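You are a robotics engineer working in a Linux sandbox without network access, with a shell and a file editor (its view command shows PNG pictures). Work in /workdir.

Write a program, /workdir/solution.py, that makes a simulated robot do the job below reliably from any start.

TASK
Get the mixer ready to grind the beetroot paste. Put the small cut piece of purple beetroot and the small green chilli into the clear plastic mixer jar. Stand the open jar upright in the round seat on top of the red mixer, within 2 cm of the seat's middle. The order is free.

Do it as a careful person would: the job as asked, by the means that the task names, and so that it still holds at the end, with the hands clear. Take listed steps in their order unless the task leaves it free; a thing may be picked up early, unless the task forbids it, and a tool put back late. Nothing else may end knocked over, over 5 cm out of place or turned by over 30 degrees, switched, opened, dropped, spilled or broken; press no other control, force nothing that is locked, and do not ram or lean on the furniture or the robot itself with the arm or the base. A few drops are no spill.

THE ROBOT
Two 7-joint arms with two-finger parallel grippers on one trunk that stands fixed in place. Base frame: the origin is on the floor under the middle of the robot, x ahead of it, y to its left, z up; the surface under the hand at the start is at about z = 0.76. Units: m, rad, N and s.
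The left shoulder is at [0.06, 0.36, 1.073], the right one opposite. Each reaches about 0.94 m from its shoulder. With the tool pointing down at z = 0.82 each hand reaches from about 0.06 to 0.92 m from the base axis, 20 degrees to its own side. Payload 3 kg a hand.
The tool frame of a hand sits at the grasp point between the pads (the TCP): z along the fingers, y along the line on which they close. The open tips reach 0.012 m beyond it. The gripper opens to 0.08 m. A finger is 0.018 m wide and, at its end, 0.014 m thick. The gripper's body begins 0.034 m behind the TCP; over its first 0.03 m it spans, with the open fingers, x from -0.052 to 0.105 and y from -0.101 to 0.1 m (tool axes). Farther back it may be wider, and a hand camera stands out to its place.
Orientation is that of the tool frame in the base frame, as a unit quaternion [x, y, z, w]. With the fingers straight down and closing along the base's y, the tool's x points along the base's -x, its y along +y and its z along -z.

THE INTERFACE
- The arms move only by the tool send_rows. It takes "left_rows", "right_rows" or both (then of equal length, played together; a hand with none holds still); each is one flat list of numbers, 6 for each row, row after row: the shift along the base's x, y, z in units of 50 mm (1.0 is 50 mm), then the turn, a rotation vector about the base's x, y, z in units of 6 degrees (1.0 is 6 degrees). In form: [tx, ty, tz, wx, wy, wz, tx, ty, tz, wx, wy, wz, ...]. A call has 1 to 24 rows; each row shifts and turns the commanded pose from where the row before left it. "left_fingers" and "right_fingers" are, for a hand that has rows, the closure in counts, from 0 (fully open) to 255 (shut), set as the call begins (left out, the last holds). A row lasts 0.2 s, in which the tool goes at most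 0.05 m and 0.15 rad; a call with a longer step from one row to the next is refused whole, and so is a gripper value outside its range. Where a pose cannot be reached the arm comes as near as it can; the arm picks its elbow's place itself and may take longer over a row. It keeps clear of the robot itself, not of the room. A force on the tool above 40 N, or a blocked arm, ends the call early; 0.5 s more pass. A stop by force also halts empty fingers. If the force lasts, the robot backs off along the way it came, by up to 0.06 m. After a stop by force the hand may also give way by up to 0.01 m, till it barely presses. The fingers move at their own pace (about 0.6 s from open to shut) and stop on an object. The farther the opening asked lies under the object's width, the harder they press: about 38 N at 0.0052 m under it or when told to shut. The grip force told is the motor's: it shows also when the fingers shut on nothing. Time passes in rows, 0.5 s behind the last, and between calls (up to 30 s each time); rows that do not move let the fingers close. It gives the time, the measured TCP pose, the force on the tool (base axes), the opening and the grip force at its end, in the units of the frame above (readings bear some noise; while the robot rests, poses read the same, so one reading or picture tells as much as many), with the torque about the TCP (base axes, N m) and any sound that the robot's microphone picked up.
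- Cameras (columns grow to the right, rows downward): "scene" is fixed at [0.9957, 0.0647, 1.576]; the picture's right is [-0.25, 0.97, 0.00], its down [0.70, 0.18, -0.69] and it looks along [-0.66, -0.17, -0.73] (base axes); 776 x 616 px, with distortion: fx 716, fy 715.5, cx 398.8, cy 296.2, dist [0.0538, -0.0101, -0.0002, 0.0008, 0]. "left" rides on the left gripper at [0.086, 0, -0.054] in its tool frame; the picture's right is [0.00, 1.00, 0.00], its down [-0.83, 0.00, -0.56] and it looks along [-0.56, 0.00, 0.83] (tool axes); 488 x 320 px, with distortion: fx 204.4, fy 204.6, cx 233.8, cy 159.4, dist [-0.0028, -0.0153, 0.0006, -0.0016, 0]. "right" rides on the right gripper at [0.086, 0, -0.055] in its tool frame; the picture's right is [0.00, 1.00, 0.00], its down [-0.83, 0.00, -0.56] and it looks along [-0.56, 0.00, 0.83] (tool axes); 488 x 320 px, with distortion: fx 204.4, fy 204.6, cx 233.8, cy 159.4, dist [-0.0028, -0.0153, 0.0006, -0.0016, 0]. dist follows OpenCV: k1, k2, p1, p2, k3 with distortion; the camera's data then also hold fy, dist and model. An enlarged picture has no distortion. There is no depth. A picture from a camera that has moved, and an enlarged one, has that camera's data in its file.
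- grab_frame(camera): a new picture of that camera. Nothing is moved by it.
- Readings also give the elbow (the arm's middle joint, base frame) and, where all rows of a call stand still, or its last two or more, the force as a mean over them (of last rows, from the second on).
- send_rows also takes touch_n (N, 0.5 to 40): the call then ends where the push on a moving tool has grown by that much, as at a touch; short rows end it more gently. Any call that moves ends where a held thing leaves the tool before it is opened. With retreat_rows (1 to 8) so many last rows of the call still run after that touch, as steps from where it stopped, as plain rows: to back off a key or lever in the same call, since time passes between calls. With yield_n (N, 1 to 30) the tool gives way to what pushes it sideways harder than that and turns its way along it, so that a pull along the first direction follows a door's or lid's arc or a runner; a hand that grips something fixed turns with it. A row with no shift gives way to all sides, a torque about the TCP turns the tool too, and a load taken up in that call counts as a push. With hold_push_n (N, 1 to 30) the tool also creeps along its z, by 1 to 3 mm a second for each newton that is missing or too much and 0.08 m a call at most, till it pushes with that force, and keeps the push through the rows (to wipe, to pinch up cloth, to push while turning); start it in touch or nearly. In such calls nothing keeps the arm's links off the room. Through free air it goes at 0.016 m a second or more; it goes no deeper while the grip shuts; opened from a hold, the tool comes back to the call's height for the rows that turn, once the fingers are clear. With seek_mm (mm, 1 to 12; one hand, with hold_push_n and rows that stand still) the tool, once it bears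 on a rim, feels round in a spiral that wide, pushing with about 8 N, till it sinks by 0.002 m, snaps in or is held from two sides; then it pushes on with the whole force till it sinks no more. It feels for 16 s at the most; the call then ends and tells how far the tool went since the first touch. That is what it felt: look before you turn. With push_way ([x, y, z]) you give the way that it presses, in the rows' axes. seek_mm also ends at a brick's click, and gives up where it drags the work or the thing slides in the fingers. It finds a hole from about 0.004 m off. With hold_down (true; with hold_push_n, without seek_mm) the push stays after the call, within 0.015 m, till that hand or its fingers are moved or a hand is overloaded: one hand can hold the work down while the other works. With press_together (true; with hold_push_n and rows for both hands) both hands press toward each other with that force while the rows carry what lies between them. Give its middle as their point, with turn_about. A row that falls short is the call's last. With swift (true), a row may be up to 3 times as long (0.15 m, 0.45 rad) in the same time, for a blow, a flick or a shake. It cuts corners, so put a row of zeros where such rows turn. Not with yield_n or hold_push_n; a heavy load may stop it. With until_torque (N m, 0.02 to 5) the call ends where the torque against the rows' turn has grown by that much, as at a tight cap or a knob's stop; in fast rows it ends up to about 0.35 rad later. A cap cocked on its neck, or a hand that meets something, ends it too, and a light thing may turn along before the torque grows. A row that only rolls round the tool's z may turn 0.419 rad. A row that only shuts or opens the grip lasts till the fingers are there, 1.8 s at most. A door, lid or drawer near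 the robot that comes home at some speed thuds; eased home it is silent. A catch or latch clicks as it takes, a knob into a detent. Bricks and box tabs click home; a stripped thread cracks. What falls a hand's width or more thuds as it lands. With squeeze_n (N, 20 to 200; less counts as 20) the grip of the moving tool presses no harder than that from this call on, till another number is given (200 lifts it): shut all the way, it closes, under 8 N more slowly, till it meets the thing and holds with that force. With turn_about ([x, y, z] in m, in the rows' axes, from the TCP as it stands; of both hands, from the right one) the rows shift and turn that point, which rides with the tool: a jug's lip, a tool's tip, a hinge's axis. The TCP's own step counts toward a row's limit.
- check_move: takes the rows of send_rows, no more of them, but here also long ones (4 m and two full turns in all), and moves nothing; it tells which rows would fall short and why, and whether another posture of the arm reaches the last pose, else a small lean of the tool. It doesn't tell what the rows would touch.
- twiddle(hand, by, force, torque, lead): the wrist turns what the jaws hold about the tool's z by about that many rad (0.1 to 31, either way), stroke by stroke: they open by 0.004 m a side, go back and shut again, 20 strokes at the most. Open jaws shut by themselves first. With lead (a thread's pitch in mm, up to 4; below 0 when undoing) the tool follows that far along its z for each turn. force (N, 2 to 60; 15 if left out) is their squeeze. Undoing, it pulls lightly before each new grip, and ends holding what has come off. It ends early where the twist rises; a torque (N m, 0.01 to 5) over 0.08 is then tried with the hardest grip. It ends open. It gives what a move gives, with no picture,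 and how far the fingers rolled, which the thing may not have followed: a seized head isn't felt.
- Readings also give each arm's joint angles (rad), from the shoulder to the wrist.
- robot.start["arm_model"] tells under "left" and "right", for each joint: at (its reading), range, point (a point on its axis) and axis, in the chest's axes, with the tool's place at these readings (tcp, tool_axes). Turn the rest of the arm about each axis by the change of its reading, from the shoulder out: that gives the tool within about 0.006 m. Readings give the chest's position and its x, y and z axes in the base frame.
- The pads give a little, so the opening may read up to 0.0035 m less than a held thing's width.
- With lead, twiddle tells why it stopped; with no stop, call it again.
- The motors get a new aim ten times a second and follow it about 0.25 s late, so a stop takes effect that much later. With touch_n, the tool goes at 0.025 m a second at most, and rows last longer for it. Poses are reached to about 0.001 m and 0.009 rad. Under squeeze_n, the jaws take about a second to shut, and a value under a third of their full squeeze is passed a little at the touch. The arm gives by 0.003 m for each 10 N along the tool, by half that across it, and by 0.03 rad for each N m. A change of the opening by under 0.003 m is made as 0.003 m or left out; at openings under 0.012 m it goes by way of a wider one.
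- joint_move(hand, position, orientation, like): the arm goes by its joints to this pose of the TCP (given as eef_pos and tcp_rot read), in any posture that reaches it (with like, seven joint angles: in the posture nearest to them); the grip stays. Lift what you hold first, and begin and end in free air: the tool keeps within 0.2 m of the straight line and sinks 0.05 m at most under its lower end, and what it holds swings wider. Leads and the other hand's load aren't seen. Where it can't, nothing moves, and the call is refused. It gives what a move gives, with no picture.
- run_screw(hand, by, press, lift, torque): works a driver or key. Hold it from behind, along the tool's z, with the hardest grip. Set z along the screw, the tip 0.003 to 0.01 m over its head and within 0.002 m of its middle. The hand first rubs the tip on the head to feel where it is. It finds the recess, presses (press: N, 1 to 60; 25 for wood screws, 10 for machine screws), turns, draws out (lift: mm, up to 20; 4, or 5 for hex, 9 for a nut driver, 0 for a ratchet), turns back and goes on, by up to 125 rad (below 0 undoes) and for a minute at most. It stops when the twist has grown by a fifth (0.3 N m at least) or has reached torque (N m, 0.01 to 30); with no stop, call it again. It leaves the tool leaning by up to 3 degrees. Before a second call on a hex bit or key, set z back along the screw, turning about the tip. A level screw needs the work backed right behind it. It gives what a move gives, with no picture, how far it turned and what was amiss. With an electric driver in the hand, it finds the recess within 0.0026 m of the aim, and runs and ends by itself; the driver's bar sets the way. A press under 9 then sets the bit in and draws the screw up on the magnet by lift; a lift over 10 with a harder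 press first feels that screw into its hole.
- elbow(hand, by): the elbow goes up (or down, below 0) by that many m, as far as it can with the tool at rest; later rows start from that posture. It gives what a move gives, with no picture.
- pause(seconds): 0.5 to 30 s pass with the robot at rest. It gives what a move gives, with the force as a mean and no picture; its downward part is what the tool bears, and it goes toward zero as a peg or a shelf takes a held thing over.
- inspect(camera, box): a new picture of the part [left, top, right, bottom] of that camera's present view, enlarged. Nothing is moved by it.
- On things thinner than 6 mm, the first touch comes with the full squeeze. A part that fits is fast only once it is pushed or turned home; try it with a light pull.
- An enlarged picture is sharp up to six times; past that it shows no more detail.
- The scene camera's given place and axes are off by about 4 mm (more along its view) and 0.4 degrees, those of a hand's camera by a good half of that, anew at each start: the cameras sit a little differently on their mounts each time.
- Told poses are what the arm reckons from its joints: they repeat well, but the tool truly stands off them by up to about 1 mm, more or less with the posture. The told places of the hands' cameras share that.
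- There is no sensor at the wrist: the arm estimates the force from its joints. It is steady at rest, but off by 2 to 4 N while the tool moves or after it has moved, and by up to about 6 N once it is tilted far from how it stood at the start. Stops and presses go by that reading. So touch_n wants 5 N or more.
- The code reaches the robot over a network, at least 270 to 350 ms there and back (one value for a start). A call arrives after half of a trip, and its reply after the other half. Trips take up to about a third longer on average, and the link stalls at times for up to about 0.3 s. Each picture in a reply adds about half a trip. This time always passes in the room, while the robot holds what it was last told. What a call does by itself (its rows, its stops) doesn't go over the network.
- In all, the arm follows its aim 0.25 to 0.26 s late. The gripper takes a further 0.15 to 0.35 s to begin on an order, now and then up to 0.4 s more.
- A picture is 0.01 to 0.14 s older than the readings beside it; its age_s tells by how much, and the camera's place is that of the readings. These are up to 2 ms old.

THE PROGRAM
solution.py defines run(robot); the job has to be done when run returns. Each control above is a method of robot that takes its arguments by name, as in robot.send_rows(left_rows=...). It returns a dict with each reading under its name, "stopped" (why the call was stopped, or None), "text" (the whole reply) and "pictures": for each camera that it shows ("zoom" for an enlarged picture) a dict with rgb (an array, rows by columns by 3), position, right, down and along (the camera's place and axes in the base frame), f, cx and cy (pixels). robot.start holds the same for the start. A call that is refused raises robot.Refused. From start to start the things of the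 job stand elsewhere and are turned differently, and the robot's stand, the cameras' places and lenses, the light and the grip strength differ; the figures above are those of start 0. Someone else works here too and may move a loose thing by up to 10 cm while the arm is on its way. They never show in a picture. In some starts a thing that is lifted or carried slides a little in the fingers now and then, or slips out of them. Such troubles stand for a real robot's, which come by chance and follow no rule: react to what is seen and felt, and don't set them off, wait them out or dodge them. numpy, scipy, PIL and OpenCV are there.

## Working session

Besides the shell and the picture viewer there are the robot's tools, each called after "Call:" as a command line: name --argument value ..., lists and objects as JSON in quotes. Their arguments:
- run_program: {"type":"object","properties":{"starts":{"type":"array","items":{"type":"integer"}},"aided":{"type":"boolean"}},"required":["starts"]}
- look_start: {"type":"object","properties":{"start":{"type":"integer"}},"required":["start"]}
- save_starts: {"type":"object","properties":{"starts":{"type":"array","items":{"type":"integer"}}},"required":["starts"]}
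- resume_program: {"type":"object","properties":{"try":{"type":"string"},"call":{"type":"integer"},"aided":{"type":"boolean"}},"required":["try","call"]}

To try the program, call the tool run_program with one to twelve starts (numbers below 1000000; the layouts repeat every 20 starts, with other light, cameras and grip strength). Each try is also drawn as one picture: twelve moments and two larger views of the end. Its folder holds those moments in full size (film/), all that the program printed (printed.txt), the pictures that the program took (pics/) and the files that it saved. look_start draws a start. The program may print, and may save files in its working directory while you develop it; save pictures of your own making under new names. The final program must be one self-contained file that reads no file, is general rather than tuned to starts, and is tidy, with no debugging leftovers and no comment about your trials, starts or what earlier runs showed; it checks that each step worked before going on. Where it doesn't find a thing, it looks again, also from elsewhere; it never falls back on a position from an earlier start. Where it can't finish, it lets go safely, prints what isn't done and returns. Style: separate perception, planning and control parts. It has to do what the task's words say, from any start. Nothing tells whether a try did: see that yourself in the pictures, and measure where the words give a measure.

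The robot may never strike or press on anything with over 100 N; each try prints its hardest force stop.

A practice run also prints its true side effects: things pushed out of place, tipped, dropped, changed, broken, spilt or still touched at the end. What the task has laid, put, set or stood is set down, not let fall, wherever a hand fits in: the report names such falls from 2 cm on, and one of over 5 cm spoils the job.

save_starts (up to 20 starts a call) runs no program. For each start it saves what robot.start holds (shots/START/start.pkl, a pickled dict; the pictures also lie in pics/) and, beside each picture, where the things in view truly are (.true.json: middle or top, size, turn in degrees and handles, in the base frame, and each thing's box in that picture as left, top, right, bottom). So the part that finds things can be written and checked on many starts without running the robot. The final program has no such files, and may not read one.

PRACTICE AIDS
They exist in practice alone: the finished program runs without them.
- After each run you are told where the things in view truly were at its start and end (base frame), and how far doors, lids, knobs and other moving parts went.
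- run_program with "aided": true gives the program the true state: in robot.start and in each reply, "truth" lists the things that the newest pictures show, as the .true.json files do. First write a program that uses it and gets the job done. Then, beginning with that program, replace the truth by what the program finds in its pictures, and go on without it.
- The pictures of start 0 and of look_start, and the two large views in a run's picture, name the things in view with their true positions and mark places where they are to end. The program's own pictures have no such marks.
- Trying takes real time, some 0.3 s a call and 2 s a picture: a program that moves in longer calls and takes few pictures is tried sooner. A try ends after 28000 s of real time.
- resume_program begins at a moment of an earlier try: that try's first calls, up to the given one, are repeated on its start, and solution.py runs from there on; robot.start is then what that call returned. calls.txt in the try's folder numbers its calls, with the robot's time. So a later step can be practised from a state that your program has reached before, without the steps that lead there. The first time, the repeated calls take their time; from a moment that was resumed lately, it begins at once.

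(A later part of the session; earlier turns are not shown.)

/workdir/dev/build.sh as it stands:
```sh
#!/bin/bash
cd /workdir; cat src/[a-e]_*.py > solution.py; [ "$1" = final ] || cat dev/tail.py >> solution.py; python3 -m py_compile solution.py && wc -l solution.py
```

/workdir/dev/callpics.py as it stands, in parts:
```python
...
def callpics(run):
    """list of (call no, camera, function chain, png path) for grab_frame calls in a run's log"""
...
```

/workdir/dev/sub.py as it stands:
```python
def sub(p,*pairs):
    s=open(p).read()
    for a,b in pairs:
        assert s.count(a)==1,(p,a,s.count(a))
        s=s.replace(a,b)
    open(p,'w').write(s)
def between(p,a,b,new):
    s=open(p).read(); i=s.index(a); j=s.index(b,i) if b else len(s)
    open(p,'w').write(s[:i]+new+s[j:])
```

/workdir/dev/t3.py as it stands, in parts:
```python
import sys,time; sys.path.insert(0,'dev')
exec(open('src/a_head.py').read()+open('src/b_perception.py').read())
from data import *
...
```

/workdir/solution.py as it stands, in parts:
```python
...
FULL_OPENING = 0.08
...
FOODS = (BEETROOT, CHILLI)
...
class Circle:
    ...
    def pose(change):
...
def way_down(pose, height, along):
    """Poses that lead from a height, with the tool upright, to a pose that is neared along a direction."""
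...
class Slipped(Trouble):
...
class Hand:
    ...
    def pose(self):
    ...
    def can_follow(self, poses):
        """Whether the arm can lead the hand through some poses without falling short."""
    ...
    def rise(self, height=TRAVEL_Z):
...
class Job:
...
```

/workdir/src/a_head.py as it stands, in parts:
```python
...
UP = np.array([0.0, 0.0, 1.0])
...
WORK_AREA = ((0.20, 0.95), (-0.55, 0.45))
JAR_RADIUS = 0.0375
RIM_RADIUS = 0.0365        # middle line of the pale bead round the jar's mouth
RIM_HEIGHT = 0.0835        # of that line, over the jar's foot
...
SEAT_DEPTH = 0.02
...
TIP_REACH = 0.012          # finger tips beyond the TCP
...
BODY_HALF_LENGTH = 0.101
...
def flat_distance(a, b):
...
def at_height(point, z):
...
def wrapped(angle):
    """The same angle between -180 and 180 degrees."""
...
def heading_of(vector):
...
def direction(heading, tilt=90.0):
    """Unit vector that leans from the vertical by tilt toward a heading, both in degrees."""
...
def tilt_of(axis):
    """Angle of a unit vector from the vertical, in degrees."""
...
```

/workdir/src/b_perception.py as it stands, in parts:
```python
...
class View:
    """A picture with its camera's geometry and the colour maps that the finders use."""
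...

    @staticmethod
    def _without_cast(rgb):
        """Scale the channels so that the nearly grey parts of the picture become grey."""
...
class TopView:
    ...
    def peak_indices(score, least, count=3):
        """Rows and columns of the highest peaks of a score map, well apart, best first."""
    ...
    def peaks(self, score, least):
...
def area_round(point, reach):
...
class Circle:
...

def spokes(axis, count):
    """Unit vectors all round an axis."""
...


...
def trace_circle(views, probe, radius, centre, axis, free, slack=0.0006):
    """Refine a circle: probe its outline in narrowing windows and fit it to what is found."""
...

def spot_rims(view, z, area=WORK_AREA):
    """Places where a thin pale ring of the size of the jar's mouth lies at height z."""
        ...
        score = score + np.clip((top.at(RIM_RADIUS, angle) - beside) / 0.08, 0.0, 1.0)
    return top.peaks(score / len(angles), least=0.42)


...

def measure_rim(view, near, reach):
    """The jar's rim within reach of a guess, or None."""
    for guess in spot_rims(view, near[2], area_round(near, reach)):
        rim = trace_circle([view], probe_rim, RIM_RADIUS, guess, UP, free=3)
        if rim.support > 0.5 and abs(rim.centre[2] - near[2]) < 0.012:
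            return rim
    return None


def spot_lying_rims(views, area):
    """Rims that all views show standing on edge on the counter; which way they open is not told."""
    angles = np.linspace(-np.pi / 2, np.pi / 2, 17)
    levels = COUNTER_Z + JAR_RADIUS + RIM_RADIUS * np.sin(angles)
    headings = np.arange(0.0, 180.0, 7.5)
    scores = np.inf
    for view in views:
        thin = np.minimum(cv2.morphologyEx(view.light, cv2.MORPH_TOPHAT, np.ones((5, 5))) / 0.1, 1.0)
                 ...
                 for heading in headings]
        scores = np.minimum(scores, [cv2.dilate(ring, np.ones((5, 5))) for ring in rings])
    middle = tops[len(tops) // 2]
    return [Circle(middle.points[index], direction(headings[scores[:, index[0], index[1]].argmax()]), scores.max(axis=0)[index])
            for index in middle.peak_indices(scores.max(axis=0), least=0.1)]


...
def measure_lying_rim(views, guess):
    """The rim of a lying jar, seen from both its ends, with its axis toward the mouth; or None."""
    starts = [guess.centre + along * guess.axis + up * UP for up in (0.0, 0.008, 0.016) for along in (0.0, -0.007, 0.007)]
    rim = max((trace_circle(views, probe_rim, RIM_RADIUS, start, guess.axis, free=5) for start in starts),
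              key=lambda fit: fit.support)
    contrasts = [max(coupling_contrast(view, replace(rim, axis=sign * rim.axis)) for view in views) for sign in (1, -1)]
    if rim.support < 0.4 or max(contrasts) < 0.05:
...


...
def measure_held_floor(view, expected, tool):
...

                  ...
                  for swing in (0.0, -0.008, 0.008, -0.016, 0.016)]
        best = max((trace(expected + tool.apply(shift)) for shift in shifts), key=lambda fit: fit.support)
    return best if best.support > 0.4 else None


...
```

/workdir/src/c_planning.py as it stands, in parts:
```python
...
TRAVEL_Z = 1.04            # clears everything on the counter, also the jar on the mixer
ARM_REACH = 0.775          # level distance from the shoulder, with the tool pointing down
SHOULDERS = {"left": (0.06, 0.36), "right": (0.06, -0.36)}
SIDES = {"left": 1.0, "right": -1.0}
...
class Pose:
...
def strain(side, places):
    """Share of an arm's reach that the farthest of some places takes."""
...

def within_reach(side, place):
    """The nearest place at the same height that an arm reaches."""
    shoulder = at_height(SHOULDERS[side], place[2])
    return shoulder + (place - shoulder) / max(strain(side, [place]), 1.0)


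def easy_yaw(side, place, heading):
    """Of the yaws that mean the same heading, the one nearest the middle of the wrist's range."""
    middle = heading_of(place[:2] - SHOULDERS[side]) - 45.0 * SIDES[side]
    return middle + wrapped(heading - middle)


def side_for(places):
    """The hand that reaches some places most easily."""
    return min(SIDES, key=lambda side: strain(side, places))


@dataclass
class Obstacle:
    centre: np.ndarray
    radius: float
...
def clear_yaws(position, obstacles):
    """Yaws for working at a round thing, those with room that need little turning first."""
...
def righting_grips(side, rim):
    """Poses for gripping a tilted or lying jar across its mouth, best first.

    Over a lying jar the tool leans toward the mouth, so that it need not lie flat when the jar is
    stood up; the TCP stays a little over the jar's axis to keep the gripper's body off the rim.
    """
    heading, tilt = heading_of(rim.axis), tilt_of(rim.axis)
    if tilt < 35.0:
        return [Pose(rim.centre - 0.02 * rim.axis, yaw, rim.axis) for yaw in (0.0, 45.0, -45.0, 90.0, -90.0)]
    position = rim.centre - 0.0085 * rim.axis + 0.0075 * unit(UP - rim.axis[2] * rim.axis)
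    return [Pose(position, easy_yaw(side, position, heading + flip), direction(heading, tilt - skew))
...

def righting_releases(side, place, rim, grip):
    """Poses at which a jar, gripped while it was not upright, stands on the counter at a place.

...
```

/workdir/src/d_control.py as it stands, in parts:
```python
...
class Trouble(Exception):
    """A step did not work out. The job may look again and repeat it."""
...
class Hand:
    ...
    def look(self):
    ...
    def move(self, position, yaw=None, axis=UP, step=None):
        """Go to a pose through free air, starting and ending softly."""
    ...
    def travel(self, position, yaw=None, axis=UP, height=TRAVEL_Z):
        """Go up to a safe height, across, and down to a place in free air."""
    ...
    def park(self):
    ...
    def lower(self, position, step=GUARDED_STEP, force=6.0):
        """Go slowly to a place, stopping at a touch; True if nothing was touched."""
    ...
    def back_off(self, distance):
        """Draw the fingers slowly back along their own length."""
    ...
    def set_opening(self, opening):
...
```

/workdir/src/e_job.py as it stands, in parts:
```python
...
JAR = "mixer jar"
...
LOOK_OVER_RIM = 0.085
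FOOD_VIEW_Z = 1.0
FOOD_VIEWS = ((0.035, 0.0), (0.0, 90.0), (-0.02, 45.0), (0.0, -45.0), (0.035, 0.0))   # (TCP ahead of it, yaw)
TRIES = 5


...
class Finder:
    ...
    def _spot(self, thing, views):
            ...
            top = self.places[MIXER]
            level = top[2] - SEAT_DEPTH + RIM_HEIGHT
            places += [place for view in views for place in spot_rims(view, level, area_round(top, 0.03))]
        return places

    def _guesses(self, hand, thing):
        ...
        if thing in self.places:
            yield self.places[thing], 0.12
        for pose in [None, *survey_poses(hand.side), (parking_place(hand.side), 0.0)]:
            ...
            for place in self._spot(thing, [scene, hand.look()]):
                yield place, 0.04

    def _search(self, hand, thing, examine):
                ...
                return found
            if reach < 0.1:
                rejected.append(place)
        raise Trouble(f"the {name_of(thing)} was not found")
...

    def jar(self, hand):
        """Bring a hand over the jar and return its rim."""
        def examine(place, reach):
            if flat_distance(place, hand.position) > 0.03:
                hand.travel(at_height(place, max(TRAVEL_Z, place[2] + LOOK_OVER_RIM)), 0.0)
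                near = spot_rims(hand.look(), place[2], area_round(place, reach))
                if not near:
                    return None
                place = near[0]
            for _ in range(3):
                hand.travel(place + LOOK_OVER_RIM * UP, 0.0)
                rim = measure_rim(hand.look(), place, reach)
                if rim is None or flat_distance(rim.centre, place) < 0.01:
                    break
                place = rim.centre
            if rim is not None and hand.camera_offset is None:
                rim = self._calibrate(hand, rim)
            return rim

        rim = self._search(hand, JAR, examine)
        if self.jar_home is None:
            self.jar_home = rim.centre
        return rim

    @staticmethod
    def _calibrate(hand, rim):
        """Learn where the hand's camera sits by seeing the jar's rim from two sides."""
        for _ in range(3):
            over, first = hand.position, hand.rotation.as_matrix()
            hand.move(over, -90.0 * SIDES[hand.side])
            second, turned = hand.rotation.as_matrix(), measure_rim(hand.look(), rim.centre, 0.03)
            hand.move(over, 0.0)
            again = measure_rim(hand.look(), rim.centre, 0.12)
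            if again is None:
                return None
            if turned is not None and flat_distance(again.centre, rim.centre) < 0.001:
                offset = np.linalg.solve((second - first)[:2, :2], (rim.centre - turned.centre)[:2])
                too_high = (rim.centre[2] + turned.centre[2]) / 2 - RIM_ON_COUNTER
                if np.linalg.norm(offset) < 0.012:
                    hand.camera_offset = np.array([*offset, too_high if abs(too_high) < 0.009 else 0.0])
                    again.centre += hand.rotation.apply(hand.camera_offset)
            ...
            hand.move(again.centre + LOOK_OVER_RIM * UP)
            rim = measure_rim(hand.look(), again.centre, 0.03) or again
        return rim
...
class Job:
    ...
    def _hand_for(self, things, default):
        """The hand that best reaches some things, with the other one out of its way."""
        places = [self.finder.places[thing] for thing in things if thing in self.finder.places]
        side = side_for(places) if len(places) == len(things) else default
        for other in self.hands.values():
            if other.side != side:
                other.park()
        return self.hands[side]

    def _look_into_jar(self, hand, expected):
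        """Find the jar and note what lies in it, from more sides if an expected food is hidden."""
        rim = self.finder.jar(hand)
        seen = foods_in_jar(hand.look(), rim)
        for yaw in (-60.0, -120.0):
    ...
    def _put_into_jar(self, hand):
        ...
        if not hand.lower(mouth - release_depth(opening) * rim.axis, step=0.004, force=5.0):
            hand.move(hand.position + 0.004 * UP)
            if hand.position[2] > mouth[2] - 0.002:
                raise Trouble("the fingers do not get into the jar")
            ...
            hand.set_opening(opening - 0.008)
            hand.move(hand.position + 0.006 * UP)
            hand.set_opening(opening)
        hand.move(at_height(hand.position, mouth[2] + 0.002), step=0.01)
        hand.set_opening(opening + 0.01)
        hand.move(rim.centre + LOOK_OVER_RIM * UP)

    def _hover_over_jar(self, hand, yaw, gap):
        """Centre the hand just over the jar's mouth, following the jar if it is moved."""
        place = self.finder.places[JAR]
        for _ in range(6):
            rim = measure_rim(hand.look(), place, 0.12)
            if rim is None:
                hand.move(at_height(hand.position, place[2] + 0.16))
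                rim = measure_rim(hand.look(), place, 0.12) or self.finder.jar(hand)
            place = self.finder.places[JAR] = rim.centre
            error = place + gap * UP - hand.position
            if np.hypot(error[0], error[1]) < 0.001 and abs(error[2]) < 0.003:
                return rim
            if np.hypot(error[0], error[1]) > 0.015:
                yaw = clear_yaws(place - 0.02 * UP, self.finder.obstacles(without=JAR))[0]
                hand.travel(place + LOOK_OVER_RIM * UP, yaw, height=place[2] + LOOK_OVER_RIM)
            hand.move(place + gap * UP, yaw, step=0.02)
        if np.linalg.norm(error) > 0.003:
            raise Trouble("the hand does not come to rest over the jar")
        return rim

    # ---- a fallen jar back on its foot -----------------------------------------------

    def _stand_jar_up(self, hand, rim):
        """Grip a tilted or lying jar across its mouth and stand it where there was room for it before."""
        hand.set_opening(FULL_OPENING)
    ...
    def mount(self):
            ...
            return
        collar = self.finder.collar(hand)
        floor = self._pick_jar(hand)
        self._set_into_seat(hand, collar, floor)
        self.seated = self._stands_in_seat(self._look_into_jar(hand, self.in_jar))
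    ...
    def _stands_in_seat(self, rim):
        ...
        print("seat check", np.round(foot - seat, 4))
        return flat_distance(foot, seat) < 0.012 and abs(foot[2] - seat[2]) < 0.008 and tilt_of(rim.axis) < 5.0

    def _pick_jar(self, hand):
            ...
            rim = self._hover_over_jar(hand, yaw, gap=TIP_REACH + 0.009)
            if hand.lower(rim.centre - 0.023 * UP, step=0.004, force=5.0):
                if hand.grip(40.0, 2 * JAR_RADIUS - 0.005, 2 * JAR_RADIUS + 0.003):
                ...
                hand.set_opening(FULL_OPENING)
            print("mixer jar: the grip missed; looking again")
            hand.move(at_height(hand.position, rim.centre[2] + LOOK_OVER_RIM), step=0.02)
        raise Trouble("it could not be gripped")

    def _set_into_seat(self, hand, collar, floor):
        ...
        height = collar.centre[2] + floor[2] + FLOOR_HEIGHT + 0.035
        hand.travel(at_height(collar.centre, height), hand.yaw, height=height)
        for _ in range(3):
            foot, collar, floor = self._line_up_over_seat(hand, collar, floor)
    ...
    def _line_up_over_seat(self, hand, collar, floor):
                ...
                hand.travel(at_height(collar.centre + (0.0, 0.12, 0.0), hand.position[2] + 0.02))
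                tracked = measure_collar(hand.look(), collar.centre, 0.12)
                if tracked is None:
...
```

```bash
cd /workdir && python3 - <<'E'
import sys; sys.path.insert(0,'dev')
from sub import *
between('src/b_perception.py','def measure_rim(view, near, reach):','def spot_lying_rims','''def measure_rim(view, near, reach):
    """The rim of a standing jar within reach of a guess, or None. A slight tilt counts as none."""
    trace = partial(trace_circle, [view], probe_rim, RIM_RADIUS)
    for guess in spot_rims(view, near[2], area_round(near, reach), least=0.3):
        rim = trace(guess, UP, free=5)
        if rim.support < 0.55:
            rim = best_of(trace(guess, direction(heading, 13.0), free=5) for heading in range(0, 360, 45))
        if rim.support > 0.5 and abs(rim.centre[2] - near[2]) < 0.02:
            return rim if tilt_of(rim.axis) > 2.5 else trace(rim.centre, UP, free=3)
    return None


''')
sub('src/b_perception.py',
('def spot_rims(view, z, area=WORK_AREA):','def spot_rims(view, z, area=WORK_AREA, least=0.42):'),
('top.peaks(score / len(angles), least=0.42)','top.peaks(score / len(angles), least)'),
('''def spokes(axis, count):''','''def best_of(circles):
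    return max(circles, key=lambda circle: circle.support)


def spokes(axis, count):'''),
('''        best = max((trace(expected + tool.apply(shift)) for shift in shifts), key=lambda fit: fit.support)
''','''        best = best_of(trace(expected + tool.apply(shift)) for shift in shifts)
'''),
('''    starts = [guess.centre + along * guess.axis + up * UP for up in (0.0, 0.008, 0.016) for along in (0.0, -0.007, 0.007)]
    rim = max((trace_circle(views, probe_rim, RIM_RADIUS, start, guess.axis, free=5) for start in starts),
              key=lambda fit: fit.support)
''','''    shifts = [along * guess.axis + up * UP for up in (0.0, 0.008, 0.016) for along in (0.0, -0.007, 0.007)]
    rim = best_of(trace_circle(views, probe_rim, RIM_RADIUS, guess.centre + shift, guess.axis, free=5)
                  for shift in shifts)
'''),
('''    """Rims that all views show standing on edge on the counter; which way they open is not told."""''',
 '''    """Rims that several views show standing on edge on the counter; which way they open is not told."""'''),
('    scores = np.inf\n','    scores = 0.0\n'),
('''        scores = np.minimum(scores, [cv2.dilate(ring, np.ones((5, 5))) for ring in rings])
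    middle = tops[len(tops) // 2]
    return [Circle(middle.points[index], direction(headings[scores[:, index[0], index[1]].argmax()]), scores.max(axis=0)[index])
            for index in middle.peak_indices(scores.max(axis=0), least=0.1)]
''','''        scores = scores + np.array([cv2.dilate(ring, np.ones((5, 5))) for ring in rings]) / len(views)
    score, heading, middle = scores.max(axis=0), headings[scores.argmax(axis=0)], tops[len(tops) // 2]
    return [Circle(middle.points[index], direction(heading[index]), float(score[index]))
            for index in middle.peak_indices(score, least=0.35)]
'''))
between('src/c_planning.py','def within_reach(side, place):','def side_for','''def within_reach(side, place):
    """The nearest place at the same height that an arm reaches."""
    shoulder = at_height(SHOULDERS[side], place[2])
    place = np.maximum(place, (NEAREST_X, -np.inf, -np.inf))
    return shoulder + (place - shoulder) / max(strain(side, [place]), 1.0)


def easy_yaw(side, place, heading, limit=180.0):
    """Of the yaws that mean the same heading, the one nearest the middle of the wrist's range."""
    middle = heading_of(place[:2] - SHOULDERS[side]) - 45.0 * SIDES[side]
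    return middle + float(np.clip(wrapped(heading - middle), -limit, limit))


def viewpoint(side, place, heading, back, height):
    """Position and yaw at which a hand's camera looks at a place in the direction of a heading."""
    position = within_reach(side, at_height(place - back * direction(heading), height))
    return position, easy_yaw(side, position, heading, limit=140.0)


''')
sub('src/c_planning.py',('''SHOULDERS = {''','''NEAREST_X = 0.26           # leaves room between the hand and the trunk
SHOULDERS = {'''),
('''    """Poses for gripping a tilted or lying jar across its mouth, best first.

    Over a lying jar the tool leans toward the mouth, so that it need not lie flat when the jar is
    stood up; the TCP stays a little over the jar's axis to keep the gripper's body off the rim.
    """
    heading, tilt = heading_of(rim.axis), tilt_of(rim.axis)
    if tilt < 35.0:
        return [Pose(rim.centre - 0.02 * rim.axis, yaw, rim.axis) for yaw in (0.0, 45.0, -45.0, 90.0, -90.0)]
''','''    """Poses for gripping a lying jar across its mouth, best first.

    The tool leans toward the mouth, so that it need not lie flat when the jar is stood up; the
    TCP stays a little over the jar's axis to keep the gripper's body off the rim.
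    """
    heading, tilt = heading_of(rim.axis), tilt_of(rim.axis)
'''),
('gripped while it was not upright,','gripped while it lay,'))

between('src/e_job.py','    def jar(self, hand):','    @staticmethod\n    def _calibrate','''    def jar(self, hand):
        """Return the jar's rim; if the jar stands, the hand is then just over it."""
        def examine(place, reach):
            rim = self._standing_jar(hand, at_height(place, max(place[2], RIM_ON_COUNTER)), reach)
            if rim is None and reach == WIDE:
                rim = self._jar_on_mixer(hand, place) or self._lying_jar(hand, place)
            return rim

        rim = self._search(hand, JAR, examine)
        if self.jar_home is None:
            self.jar_home = at_height(rim.centre, RIM_ON_COUNTER)
        return rim

    def _standing_jar(self, hand, place, reach):
        if flat_distance(place, hand.position) > 0.03 or hand.position[2] > place[2] + 1.5 * LOOK_OVER_RIM:
            hand.travel(at_height(place, max(TRAVEL_Z, place[2] + LOOK_OVER_RIM)), 0.0)
            rim = measure_rim(hand.look(), place, reach)
            if rim is None:
                return None
            place = rim.centre
        for _ in range(3):
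            hand.travel(place + LOOK_OVER_RIM * UP, 0.0)
            rim = measure_rim(hand.look(), place, reach)
            if rim is None or flat_distance(rim.centre, place) < 0.01:
                break
            place = rim.centre
        if rim is not None and hand.camera_offset is None:
            rim = self._calibrate(hand, rim)
        return rim

    def _jar_on_mixer(self, hand, place):
        if MIXER not in self.places or flat_distance(place, self.places[MIXER]) > WIDE:
            return None
        return self._standing_jar(hand, self.places[MIXER] + (RIM_HEIGHT - SEAT_DEPTH) * UP, NARROW)

    @staticmethod
    def _lying_jar(hand, place):
        """Look at a place from all sides, since glare may hide the rim, and at a find from both its ends."""
        def look_toward(point, heading, back, height):
            hand.travel(*viewpoint(hand.side, point, heading, back, height))
            return hand.look()

        views = [look_toward(place, -heading * SIDES[hand.side], 0.06, TRAVEL_Z) for heading in (-40, 30, 100, 170)]
        for guess in spot_lying_rims(views, area_round(place, 0.16)):
            ends = [look_toward(guess.centre, heading_of(end * guess.axis), 0.12, CLOSE_VIEW_Z) for end in (1, -1)]
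            rim = measure_lying_rim(ends, guess)
            if rim is not None:
                return rim
        return None

''')
s=open('src/e_job.py').read().replace('FOOD_VIEW_Z','CLOSE_VIEW_Z'); open('src/e_job.py','w').write(s)
sub('src/e_job.py',
('TRIES = 5\n','''WIDE, NARROW = 0.12, 0.04  # how far from a guess a thing is looked for
SEARCH_PLACES = ((0.45, 0.0), (0.45, -0.25), (0.45, 0.22), (0.68, -0.2), (0.68, 0.05))
LYING = 45.0               # tilt from which the jar counts as fallen over, degrees
TRIES = 5
'''),
('yield self.places[thing], 0.12','yield self.places[thing], WIDE'),
('''                yield place, 0.04
''','''                yield place, NARROW
        if thing == JAR:
            for place in SEARCH_PLACES:
                yield at_height(place, RIM_ON_COUNTER), WIDE
'''),
('            if reach < 0.1:\n','            if reach == NARROW:\n'),
('''            level = top[2] - SEAT_DEPTH + RIM_HEIGHT
            places += [place for view in views for place in spot_rims(view, level, area_round(top, 0.03))]
''','''            level = top[2] - SEAT_DEPTH + RIM_HEIGHT
            places += [place for view in views for place in spot_rims(view, level, area_round(top, NARROW))]
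'''),
('''        rim = self.finder.jar(hand)
        seen = foods_in_jar''','''        rim = self._standing_rim(hand)
        seen = foods_in_jar'''),
('''    def _look_into_jar(self, hand, expected):''','''    def _standing_rim(self, hand):
        """Bring a hand over the jar and return its rim; a jar that has fallen over is stood up first."""
        for _ in range(3):
            rim = self.finder.jar(hand)
            if tilt_of(rim.axis) < LYING:
                return rim
            print("mixer jar: it lies on its side; standing it up")
            self._stand_jar_up(self._hand_for([JAR], hand.side) if strain(hand.side, [rim.centre]) > 0.85 else hand, rim)
            self._use(hand.side)
        raise Trouble("the jar does not stay upright")

    def _look_into_jar(self, hand, expected):'''),
('''        side = side_for(places) if len(places) == len(things) else default
        for other in self.hands.values():
            if other.side != side:
                other.park()
        return self.hands[side]
''','''        return self._use(side_for(places) if len(places) == len(things) else default)

    def _use(self, side):
        """One hand, with the other one out of its way."""
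        for other in self.hands.values():
            if other.side != side:
                other.park()
        return self.hands[side]
'''),
('''        """The hand that best reaches some things, with the other one out of its way."""''','''        """The hand that best reaches some things."""'''),
('''        """Grip a tilted or lying jar across''','''        """Grip a lying jar across'''),
('''            hand.move(hand.position + 0.004 * UP)
            if hand.position[2] > mouth[2] - 0.002:''','''            hand.back_off(0.004)
            if hand.position[2] > mouth[2] - 0.002:'''),
('''            hand.move(hand.position + 0.006 * UP)
            hand.set_opening(opening)
        hand.move(at_height(hand.position, mouth[2] + 0.002), step=0.01)
''','''            hand.back_off(0.006)
            hand.set_opening(opening)
        hand.back_off(mouth[2] + 0.002 - hand.position[2])
'''),
('''            rim = self.finder.jar(hand)
            yaw = clear_yaws(rim.centre''','''            rim = self._standing_rim(hand)
            yaw = clear_yaws(rim.centre'''),
('hand.lower(rim.centre - 0.023 * UP, step','hand.lower(rim.centre - 0.023 * rim.axis, step'),
('''            print("mixer jar: the grip missed; looking again")
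            hand.move(at_height(hand.position, rim.centre[2] + LOOK_OVER_RIM), step=0.02)
''','''            print("mixer jar: the grip missed; looking again")
            hand.back_off(0.05)
'''),
('''        collar = self.finder.collar(hand)
        floor = self._pick_jar(hand)
''','''        on_mixer = MIXER in self.finder.places and rim.centre[2] > self.finder.places[MIXER][2]
        collar = Circle(self.finder.places[MIXER], UP, 1.0) if on_mixer else self.finder.collar(hand)
        floor = self._pick_jar(hand)
'''),
('tilt_of(rim.axis) < 5.0\n','tilt_of(rim.axis) < 7.0\n'),
('''        hand.travel(at_height(collar.centre, height), hand.yaw, height=height)
''','''        if tilt_of(hand.axis) > 2.0:
            hand.back_off(0.025)
        hand.travel(at_height(collar.centre, height), hand.yaw, height=height)
'''))
between('src/e_job.py','    def _hover_over_jar(self','    # ---- a fallen jar','''    def _hover_over_jar(self, hand, yaw, gap):
        """Centre the hand just over the jar's mouth, following the jar if it is moved."""
        place = self.finder.places[JAR]
        for _ in range(6):
            rim = measure_rim(hand.look(), place, WIDE)
            if rim is None:
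                hand.move(at_height(hand.position, place[2] + 0.16))
                rim = measure_rim(hand.look(), place, WIDE) or self.finder.jar(hand)
                if tilt_of(rim.axis) > LYING:
                    raise Trouble("the jar has fallen over")
            place = self.finder.places[JAR] = rim.centre
            error = place + gap * rim.axis - hand.position
            if np.hypot(error[0], error[1]) < 0.001 and abs(error[2]) < 0.003:
                return rim
            if flat_distance(place, hand.position) > 0.015:
                yaw = clear_yaws(place - 0.02 * UP, self.finder.obstacles(without=JAR))[0]
                hand.travel(place + LOOK_OVER_RIM * rim.axis, yaw, rim.axis, height=place[2] + LOOK_OVER_RIM)
            hand.move(place + gap * rim.axis, yaw, rim.axis, step=0.02)
        if np.linalg.norm(error) > 0.003:
            raise Trouble("the hand does not come to rest over the jar")
        return rim

''')
s=open('src/e_job.py').read().replace('rim.centre, 0.12)','rim.centre, WIDE)').replace('collar.centre, 0.12)','collar.centre, WIDE)').replace('rim.centre, 0.03)','rim.centre, NARROW)').replace('again.centre, 0.03)','again.centre, NARROW)'); open('src/e_job.py','w').write(s)
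E
dev/build.sh final
cat > dev/t12.py <<'E'
import sys,glob,re,time; sys.path[:0]=['.','dev']
import numpy as np, solution as S
from pv import load
from callpics import callpics
# high looks: does measure_rim find the jar from TRAVEL_Z, and are there false rims elsewhere?
for run in sorted(glob.glob('runs/00[78]_*'))+['runs/009_start1']:
    out=[]; t=time.time(); n=0
    for c,cam,fn,png in callpics(run):
        if cam=='scene': continue
        v=S.View(load(png)); tcp=v.eye+0.1*v.axes[2]
        if abs(v.eye[2]-1.094)<0.045 or '009' in run:
            r=S.measure_rim(v,S.at_height(tcp,S.RIM_ON_COUNTER),0.2); n+=1
            out.append('-' if r is None else f"{r.centre[0]*100:.0f},{r.centre[1]*100:.0f},{r.centre[2]*1000-843.5:+.0f}t{S.tilt_of(r.axis):.0f}s{r.support*10:.0f}")
    print(run[5:],sorted(set(re.sub(r',[+-]\d+t0s\d+','',o) for o in out)) if '009' not in run else out,round((time.time()-t)/n,2))
E
python3 dev/t12.py
```

```text
1396 solution.py
007_start12 ['-', '40,-8', '40,-9', '41,-8'] 0.17
007_start13 ['-', '33,2', '34,2', '57,2,+12t20s5'] 0.16
007_start14 ['-', '49,-2', '67,2,+13t19s6'] 0.17
007_start15 ['-', '33,-4', '34,-5'] 0.17
007_start16 ['-', '45,12'] 0.12
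007_start17 ['-', '56,-10', '57,-10'] 0.17
007_start18 ['-', '48,2', '48,3'] 0.15
007_start19 ['-', '42,-4', '42,-5'] 0.13
008_start20 ['-', '38,1', '38,2', '58,6,+16t17s6'] 0.17
008_start21 ['-', '45,-8', '63,1,+11t18s6'] 0.13
008_start22 ['-', '46,-5'] 0.11
008_start23 ['-', '47,-8'] 0.11
008_start24 ['-', '38,-9'] 0.13
008_start25 ['-', '44,12', '45,12', '63,2,+12t19s5'] 0.19
008_start26 ['-', '30,-1', '30,-1,+0t11s5'] 0.2
008_start27 ['-', '44,9', '63,2,+11t19s6'] 0.23
008_start28 ['-', '42,1', '67,-3,+16t20s6', '67,-3,+7t17s5', '68,-3,+14t19s6'] 0.15
008_start29 ['-', '35,-3', '36,-3', '36,-3,+3t3s7'] 0.09
008_start30 ['-', '50,10', '51,10', '51,11'] 0.14
008_start31 ['-', '41,-3', '41,-4', '63,2,+13t19s6', '63,2,+7t18s6'] 0.16
009_start1 ['45,-8,-2t0s9', '45,-8,-2t0s9', '45,-8,-2t0s7', '45,-8,-2t0s9', '-', '45,-8,-2t0s9', '45,-8,-2t0s9', '45,-8,-2t0s9', '45,-8,-2t0s10', '-', '58,-16,+4t10s10', '58,-16,+4t10s10', '58,-16,+4t9s10', '58,-16,+3t9s10', '58,-16,+3t9s10', '58,-16,+3t9s10', '58,-16,+3t9s10', '61,-3,-10t0s10', '58,-16,+3t9s10', '58,-16,+3t9s10', '61,-3,-10t0s10', '58,-16,+3t9s10', '58,-16,+3t9s10', '61,-3,-10t0s10', '63,-3,-9t0s6', '63,-3,-7t0s5'] 0.11
```

```bash
cd /workdir && python3 - <<'E'
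import sys; sys.path.insert(0,'dev')
from sub import *
between('src/b_perception.py','def measure_rim(view, near, reach):','def spot_lying_rims','''def measure_rim(view, near, reach):
    """The rim of a standing jar within reach of a guess, or None; tilted only if that fits clearly better."""
    trace = partial(trace_circle, [view], probe_rim, RIM_RADIUS)
    axes = [UP, *(direction(heading, 13.0) for heading in range(0, 360, 45))]
    for guess in spot_rims(view, near[2], area_round(near, reach), least=0.3):
        rim = trace(guess, UP, free=3)
        if rim.support < 0.8:
            tilted = best_of(trace(guess, axis, free=5) for axis in axes)
            if tilted.support > max(0.65, rim.support + 0.1):
                rim = tilted
        raised = JAR_RADIUS * np.sin(np.radians(tilt_of(rim.axis))) / 2
        if rim.support > 0.5 and abs(rim.centre[2] - raised - near[2]) < 0.012:
            return rim
    return None


''')
between('src/e_job.py','    def _standing_jar(self','    def _jar_on_mixer','''    def over_jar(self, place):
        """Where the hand looks at the jar from: just over it, but clear of the mixer."""
        heights = [obstacle.top + 2 * TIP_REACH for obstacle in self.obstacles(without=JAR)
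                   if flat_distance(place, obstacle.centre) < obstacle.radius + BODY_HALF_LENGTH]
        return at_height(place, max([place[2] + LOOK_OVER_RIM, *heights]))

    def _standing_jar(self, hand, place, reach):
        level = place[2]
        if flat_distance(place, hand.position) > 0.03 or hand.position[2] > level + 1.5 * LOOK_OVER_RIM:
            hand.travel(at_height(place, max(TRAVEL_Z, level + LOOK_OVER_RIM)), 0.0)
            rim = measure_rim(hand.look(), place, reach)
            if rim is None:
                return None
            place = at_height(rim.centre, level)
        for _ in range(3):
            hand.travel(self.over_jar(place), 0.0)
            rim = measure_rim(hand.look(), place, reach)
            if rim is None or flat_distance(rim.centre, place) < 0.01:
                break
            place = at_height(rim.centre, level)
        if rim is not None and hand.camera_offset is None:
            rim = self._calibrate(hand, rim)
        return rim

''')
sub('src/e_job.py',
('''            if flat_distance(place, hand.position) > 0.015:
                yaw = clear_yaws(place - 0.02 * UP, self.finder.obstacles(without=JAR))[0]
                hand.travel(place + LOOK_OVER_RIM * rim.axis, yaw, rim.axis, height=place[2] + LOOK_OVER_RIM)
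''','''            if np.hypot(error[0], error[1]) > 0.015 or abs(hand.yaw - yaw) > 5.0:
                yaw = clear_yaws(place - 0.02 * UP, self.finder.obstacles(without=JAR))[0]
                over = self.finder.over_jar(place)
                hand.travel(over, yaw, height=over[2])
'''),
('''        hand.move(rim.centre + LOOK_OVER_RIM * UP)

    def _hover''','''        hand.move(self.finder.over_jar(rim.centre))

    def _hover'''))
E
dev/build.sh final; python3 dev/t12.py
```

```text
1408 solution.py
007_start12 ['-', '40,-8', '40,-9', '41,-8'] 0.17
007_start13 ['-', '33,2', '34,2'] 0.23
007_start14 ['-', '49,-2'] 0.19
007_start15 ['-', '33,-4', '34,-5'] 0.21
007_start16 ['-', '45,12'] 0.17
007_start17 ['-', '56,-10', '57,-10'] 0.11
007_start18 ['-', '48,2', '48,3'] 0.09
007_start19 ['-', '42,-4', '42,-5'] 0.12
008_start20 ['-', '38,1', '38,2'] 0.13
008_start21 ['-', '45,-8'] 0.11
008_start22 ['-', '46,-5'] 0.12
008_start23 ['-', '47,-8'] 0.11
008_start24 ['-', '38,-9'] 0.16
008_start25 ['-', '44,12', '45,12'] 0.19
008_start26 ['-', '30,-1'] 0.23
008_start27 ['-', '44,9'] 0.22
008_start28 ['-', '42,1'] 0.2
008_start29 ['-', '35,-3', '36,-3'] 0.15
008_start30 ['-', '50,10', '51,10', '51,11'] 0.14
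008_start31 ['-', '41,-3', '41,-4'] 0.16
009_start1 ['45,-8,-2t0s9', '45,-8,-2t0s9', '45,-8,-2t0s7', '45,-8,-2t0s9', '-', '45,-8,-2t0s9', '45,-8,-2t0s9', '45,-8,-2t0s9', '45,-8,-2t0s10', '-', '58,-16,+4t10s10', '58,-16,+4t10s10', '58,-16,+4t9s10', '58,-16,+3t9s10', '58,-16,+3t9s10', '58,-16,+3t9s10', '58,-16,+3t9s10', '61,-3,-10t0s10', '58,-16,+3t9s10', '58,-16,+3t9s10', '61,-3,-10t0s10', '58,-16,+3t9s10', '58,-16,+3t9s10', '61,-3,-10t0s10', '63,-3,-9t0s7', '63,-3,-7t0s5'] 0.26
```

```bash
cd /workdir && cat > dev/exp_fault.py <<'E'


# ---- dev experiment: the first carries of the jar end in a staged mishap; the job's own code must recover ----
TRIES = 9
_real_set = Job._set_into_seat
def _tell(job, hand, tag):
    T = {}
    for cam in ('scene', hand.side):
        for t in job.robot.grab_frame(camera=cam)['truth']: T.setdefault(t['name'], t)
    print('RES', tag, [(n[:5], T[n]['centre'], T[n].get('tilt')) for n in ('mixer jar', 'beetroot piece', 'green chilli') if n in T])
def _faulty(job, hand, collar, floor):
    if not hasattr(job, 'plan'):
        job.rng = np.random.default_rng(int(abs(job.robot.start['left_eef_pos'][0]) * 1e4) + SEED); job.plan = list(PLAN)
    if not job.plan: return _real_set(job, hand, collar, floor)
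    kind, rng, home = job.plan.pop(0), job.rng, hand.position.copy()
    if kind == 'low':
        hand.rise(home[2] + rng.uniform(0.05, 0.11)); hand.move(hand.position, axis=direction(rng.uniform(-180, 180), 25))
    elif kind == 'mid':
        hand.rise(1.03); hand.move(at_height(home + rng.uniform(0.2, 0.65) * (collar.centre - home), 1.03))
    elif kind == 'cock':
        hand.travel(at_height(collar.centre + rng.uniform(0.008, 0.02) * direction(rng.uniform(-180, 180)), 1.03), height=1.03); hand.lower(at_height(hand.position, 0.98))
    elif kind == 'over':
        hand.travel(at_height(collar.centre + rng.uniform(0.0, 0.004) * direction(rng.uniform(-180, 180)), 1.025), height=1.03)
    elif kind == 'plate':
        p = job.plate + 0.075 * direction(rng.uniform(150, 210)); hand.travel(at_height(p, 0.9), height=0.9); hand.lower(at_height(p, 0.81))
    elif kind == 'tip':
        hand.rise(0.95)
        for _ in range(30):
            h = rng.uniform(-130, 130); p = at_height(job.finder.jar_home + (0.03, 0, 0), 0.815); pose = Pose(p, easy_yaw(hand.side, p, h), direction(h, 68))
            way = way_down(pose, 0.95, UP)
            if hand.can_follow(way): break
        hand.move(way[0].position, pose.yaw); hand.move(way[1].position, axis=pose.axis); hand.lower(pose.position)
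    at = hand.position.copy(); hand.set_opening(FULL_OPENING); hand.back_off(0.04); hand.rise(); job.robot.pause(seconds=2)
    _tell(job, hand, kind); raise Slipped(at)
Job._set_into_seat = _faulty
_init = Job.__init__
def _init2(self, robot):
    _init(self, robot); self.plate = np.mean([self.finder.places[f] for f in FOODS], axis=0)
Job.__init__ = _init2
E
cat > dev/fault.sh <<'E'
#!/bin/bash
# usage: fault.sh SEED kind kind ...
cd /workdir; s=$1; shift; { cat src/[a-e]_*.py dev/tail.py dev/exp_fault.py; echo "SEED = $s"; echo "PLAN = '$*'.split()"; } > solution.py; python3 -m py_compile solution.py
E
chmod +x dev/fault.sh; dev/fault.sh 0 tip cock plate low
cat > dev/rep.sh <<'E'
#!/bin/bash
for d in /workdir/runs/$1_*; do echo == $(basename $d); grep -v -E "^(  #|lineup|touch|DBG)" $d/log.txt | cut -c1-190; done
E
chmod +x dev/rep.sh
```

```text
(no output)
```

Call:
run_program --starts '[0,3,4]' --aided true

```text
start 0: the program ran to its end; ended at 4420 s after 1986 calls; force stops 0; side effects: mixer tipped; mixer was pushed out of place; canister was pushed out of place; picture: runs/013_start0/film.png
truly, at the start (base frame, m): beetroot piece middle [0.58, 0.2, 0.772], turned 90.0 degrees; mixer jar middle [0.383, 0.015, 0.802], turned 34.0 degrees; green chilli middle [0.582, 0.16, 0.768], turned 93.0 degrees; mixer seat top [0.626, -0.253, 0.91], turned 177.0 degrees; mixer safety pin middle [0.627, -0.23, 0.909], slid to -0.0 (shut 0.0, open 0.004); mixer drive coupling middle [0.626, -0.253, 0.907], turned to 0.0 degrees (shut 0.0, open 360.0); mini mixer middle [0.626, -0.253, 0.845], turned 177.0 degrees; mixer knob middle [0.623, -0.31, 0.839], turned to 0.0 degrees (shut 0.0, open 60.0); banana leaf middle [0.709, 0.453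, 0.95], its own corners [[0.77, 0.351, 0.954], [0.752, 0.564, 0.955], [0.648, 0.555, 0.959], [0.666, 0.342, 0.958]], 100% lying open; canister lid middle [0.61, -0.1, 0.832], turned 90.0 degrees; steel spoon middle [0.784, 0.379, 0.953], turned 92.0 degrees; big burner knob middle [0.56, 0.453, 0.843], turned to 0.0 degrees (shut 0.0, open 160.0); white plate middle [0.735, 0.453, 0.944], turned 90.0 degrees; small steel plate middle [0.58, 0.17, 0.769], turned 90.0 degrees; mixer jar lid middle [0.4, 0.3, 0.781], turned 90.0 degrees; steel canister middle [0.61, -0.1, 0.797], turned 90.0 degrees
truly, at the end (base frame, m): beetroot piece middle [0.545, 0.18, 0.792], turned -33.0 degrees; mixer jar middle [0.537, 0.161, 0.815], turned 20.0 degrees; green chilli middle [0.547, 0.156, 0.785], turned 18.0 degrees; mixer seat top [0.57, -0.094, 0.812], turned -159.0 degrees; banana leaf middle [0.709, 0.453, 0.95], its own corners [[0.77, 0.351, 0.954], [0.752, 0.564, 0.955], [0.648, 0.555, 0.959], [0.666, 0.342, 0.958]], 100% lying open; batter tub middle [0.4, 0.5, 0.813], turned 90.0 degrees; white plate middle [0.735, 0.453, 0.944], turned 90.0 degrees; mixer jar lid middle [0.4, 0.3, 0.781], turned 90.0 degrees; mixer cord middle [0.509, -0.247, 0.813]; mixer plug middle [0.355, -0.24, 0.794], turned 90.0 degrees; mixer knob middle [0.573, -0.167, 0.867], turned to 0.0 degrees (shut 0.0, open 60.0); steel spoon middle [0.784, 0.379, 0.953], turned 92.0 degrees
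truly, parts that move: mixer safety pin slides from 0 (shut) to 4 (open) mm: -0 at the start, -0 to 1.3 on the way, -0 at the end; mixer drive coupling turns from 0 (shut) to 360 (open) degrees: 0 at the start, 0 to 16.1 on the way, 16.1 at the end; mixer knob turns from 0 (shut) to 60 (open) degrees: 0 at the start, 0 to 0 on the way, 0 at the end; big burner knob turns from 0 (shut) to 160 (open) degrees: 0 at the start, 0 to 0 on the way, 0 at the end; mixer rotor turns from 0 (shut) to 360 (open) degrees: 0 at the start, -0.8 to 0 on the way, -0.8 at the end
ot reach [ 0.4  -0.29  1.04]
green chilli: the left hand cannot reach [ 0.4  -0.29  1.04]
green chilli: the left hand cannot reach [ 0.4  -0.29  1.04]
green chilli: the left hand cannot reach [ 0.4  -0.29  1.04]
green chilli: the left hand cannot reach [ 0.4  -0.29  1.04]
green chilli: the left hand cannot reach [ 0.4  -0.29  1.04]
green chilli: the left hand cannot reach [ 0.4  -0.29  1.04]
mixer jar: the mixer was not found
mixer jar: the mixer was not found
Not done: the beetroot piece is not in the jar
Not done: the green chilli is not in the jar
Not done: the mixer jar is not in the seat

start 3: the program ran to its end; ended at 606 s after 373 calls; force stops 0; side effects: none; picture: runs/013_start3/film.png
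truly, at the start (base frame, m): beetroot piece middle [0.68, 0.15, 0.772], turned 90.0 degrees; mixer jar middle [0.47, -0.083, 0.802], turned 176.0 degrees; green chilli middle [0.682, 0.11, 0.768], turned 93.0 degrees; mixer seat top [0.644, -0.314, 0.91], turned -176.0 degrees; mixer safety pin middle [0.643, -0.291, 0.909], slid to -0.0 (shut 0.0, open 0.004); mixer drive coupling middle [0.644, -0.314, 0.907], turned to 0.0 degrees (shut 0.0, open 360.0); banana leaf middle [0.809, 0.403, 0.95], its own corners [[0.871, 0.301, 0.954], [0.852, 0.514, 0.955], [0.748, 0.505, 0.959], [0.766, 0.292, 0.958]], 100% lying open; steel spoon middle [0.884, 0.328, 0.953], turned 92.0 degrees; white plate middle [0.835, 0.403, 0.944], turned 90.0 degrees; big burner knob middle [0.66, 0.403, 0.843], turned to 0.0 degrees (shut 0.0, open 160.0); small steel plate middle [0.68, 0.12, 0.769], turned 90.0 degrees; mini mixer middle [0.644, -0.314, 0.845], turned -176.0 degrees; mixer knob middle [0.648, -0.372, 0.839], turned to 0.0 degrees (shut 0.0, open 60.0); mixer jar lid middle [0.5, 0.25, 0.781], turned 90.0 degrees; mixer plug middle [0.455, -0.29, 0.794], turned 90.0 degrees; mixer cord middle [0.572, -0.318, 0.79]
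truly, at the end (base frame, m): beetroot piece middle [0.639, -0.29, 0.939], turned 5.0 degrees; mixer jar middle [0.638, -0.312, 0.959], turned 117.0 degrees; green chilli middle [0.656, -0.3, 0.936], turned 80.0 degrees; mixer seat top [0.644, -0.314, 0.91], turned -176.0 degrees; mixer rotor middle [0.647, -0.315, 0.934], turned to 2.1 degrees (shut 0.0, open 360.0); batter tub middle [0.5, 0.45, 0.813], turned 90.0 degrees; mixer plug middle [0.455, -0.29, 0.794], turned 90.0 degrees; mixer knob middle [0.648, -0.372, 0.839], turned to 0.0 degrees (shut 0.0, open 60.0); big burner knob middle [0.66, 0.403, 0.843], turned to 0.0 degrees (shut 0.0, open 160.0); mini mixer middle [0.644, -0.314, 0.845], turned -176.0 degrees; mixer cord middle [0.572, -0.318, 0.79]; mixer jar lid middle [0.5, 0.25, 0.781], turned 90.0 degrees; banana leaf middle [0.809, 0.403, 0.95], its own corners [[0.871, 0.301, 0.954], [0.852, 0.514, 0.955], [0.748, 0.505, 0.959], [0.766, 0.292, 0.958]], 100% lying open
truly, parts that move: mixer safety pin slides from 0 (shut) to 4 (open) mm: -0 at the start, -0 to 1.8 on the way, 1.8 at the end; mixer drive coupling turns from 0 (shut) to 360 (open) degrees: 0 at the start, 0 to 0 on the way, -0 at the end; big burner knob turns from 0 (shut) to 160 (open) degrees: 0 at the start, 0 to 0 on the way, 0 at the end; mixer knob turns from 0 (shut) to 60 (open) degrees: 0 at the start, 0 to 0 on the way, 0 at the end; mixer rotor turns from 0 (shut) to 360 (open) degrees: 0 at the start, 0 to 2.1 on the way, 2.1 at the end
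mixer jar: it slipped out of the fingers
mixer jar: it lies on its side; standing it up
mixer jar: it slipped out of the fingers
mixer jar: the hand does not come to rest over the jar
mixer jar: the hand does not come to rest over the jar
mixer jar: the hand does not come to rest over the jar
mixer jar: the hand does not come to rest over the jar
mixer jar: the hand does not come to rest over the jar
mixer jar: the hand does not come to rest over the jar
mixer jar: the hand does not come to rest over the jar
Not done: the mixer jar is not in the seat

start 4: the program ran to its end; ended at 1096 s after 569 calls; force stops 1, the hardest at 48 N; side effects: mixer jar tipped; mixer jar was dropped, not set down; mixer jar was let fall 6 cm into its place; picture: runs/013_start4/film.png
truly, at the start (base frame, m): beetroot piece middle [0.63, 0.1, 0.772], turned 90.0 degrees; mixer jar middle [0.381, -0.094, 0.802], turned -35.0 degrees; green chilli middle [0.632, 0.061, 0.768], turned 93.0 degrees; mixer seat top [0.528, -0.258, 0.91], turned -40.0 degrees; mixer safety pin middle [0.513, -0.275, 0.909], slid to -0.0 (shut 0.0, open 0.004); mixer drive coupling middle [0.528, -0.258, 0.907], turned to 0.0 degrees (shut 0.0, open 360.0); mini mixer middle [0.528, -0.258, 0.845], turned -40.0 degrees; mixer knob middle [0.566, -0.214, 0.839], turned to 0.0 degrees (shut 0.0, open 60.0); canister lid middle [0.66, -0.2, 0.832], turned 90.0 degrees; banana leaf middle [0.759, 0.353, 0.95], its own corners [[0.82, 0.251, 0.954], [0.802, 0.464, 0.955], [0.698, 0.455, 0.959], [0.716, 0.242, 0.958]], 100% lying open; steel canister middle [0.66, -0.2, 0.797], turned 90.0 degrees; mixer cord middle [0.591, -0.318, 0.773]; mixer jar lid middle [0.45, 0.2, 0.781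], turned 90.0 degrees; big burner knob middle [0.61, 0.353, 0.843], turned to 0.0 degrees (shut 0.0, open 160.0); white plate middle [0.785, 0.353, 0.944], turned 90.0 degrees; steel spoon middle [0.834, 0.279, 0.953], turned 92.0 degrees
truly, at the end (base frame, m): beetroot piece middle [0.509, -0.263, 0.936], turned -47.0 degrees; mixer jar middle [0.505, -0.254, 0.963], turned -35.0 degrees; green chilli middle [0.508, -0.277, 0.935], turned -59.0 degrees; mixer seat top [0.527, -0.257, 0.91], turned -40.0 degrees; mixer rotor middle [0.525, -0.261, 0.948], turned to -2.1 degrees (shut 0.0, open 360.0); batter tub middle [0.45, 0.4, 0.813], turned 90.0 degrees; mixer plug middle [0.405, -0.34, 0.794], turned 90.0 degrees; big burner knob middle [0.61, 0.353, 0.843], turned to 0.0 degrees (shut 0.0, open 160.0); mini mixer middle [0.527, -0.257, 0.845], turned -40.0 degrees; mixer knob middle [0.565, -0.213, 0.839], turned to 0.0 degrees (shut 0.0, open 60.0); banana leaf middle [0.759, 0.353, 0.95], its own corners [[0.82, 0.251, 0.954], [0.802, 0.464, 0.955], [0.698, 0.455, 0.959], [0.716, 0.242, 0.958]], 100% lying open; mixer cord middle [0.59, -0.318, 0.773]; white plate middle [0.785, 0.353, 0.944], turned 90.0 degrees; mixer jar lid middle [0.45, 0.2, 0.781], turned 90.0 degrees; canister lid middle [0.66, -0.2, 0.832], turned 90.0 degrees
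truly, parts that move: mixer safety pin slides from 0 (shut) to 4 (open) mm: -0 at the start, -0 to 1.7 on the way, 1.7 at the end; mixer drive coupling turns from 0 (shut) to 360 (open) degrees: 0 at the start, 0 to 0.3 on the way, 0.3 at the end; mixer knob turns from 0 (shut) to 60 (open) degrees: 0 at the start, 0 to 0 on the way, 0 at the end; big burner knob turns from 0 (shut) to 160 (open) degrees: 0 at the start, 0 to 0 on the way, 0 at the end; mixer rotor turns from 0 (shut) to 360 (open) degrees: 0 at the start, -2.1 to 0 on the way, -2.1 at the end
 jar: it slipped out of the fingers
mixer jar: the right hand was stopped: stopped in row 7 (right hand): the force on the tool passed its limit at 48 N (the readings are from after the stop); the commanded pose is now the measured one
mixer jar: it slipped out of the fingers
mixer jar: the right hand cannot reach [0.45 0.22 1.04]
mixer jar: the right hand cannot reach [0.66 0.1  1.04]
mixer jar: the right hand cannot reach [0.66 0.1  1.04]
mixer jar: the right hand cannot reach [0.66 0.1  1.04]
mixer jar: the right hand cannot reach [0.66 0.1  1.04]
Not done: the mixer jar is not in the seat
```

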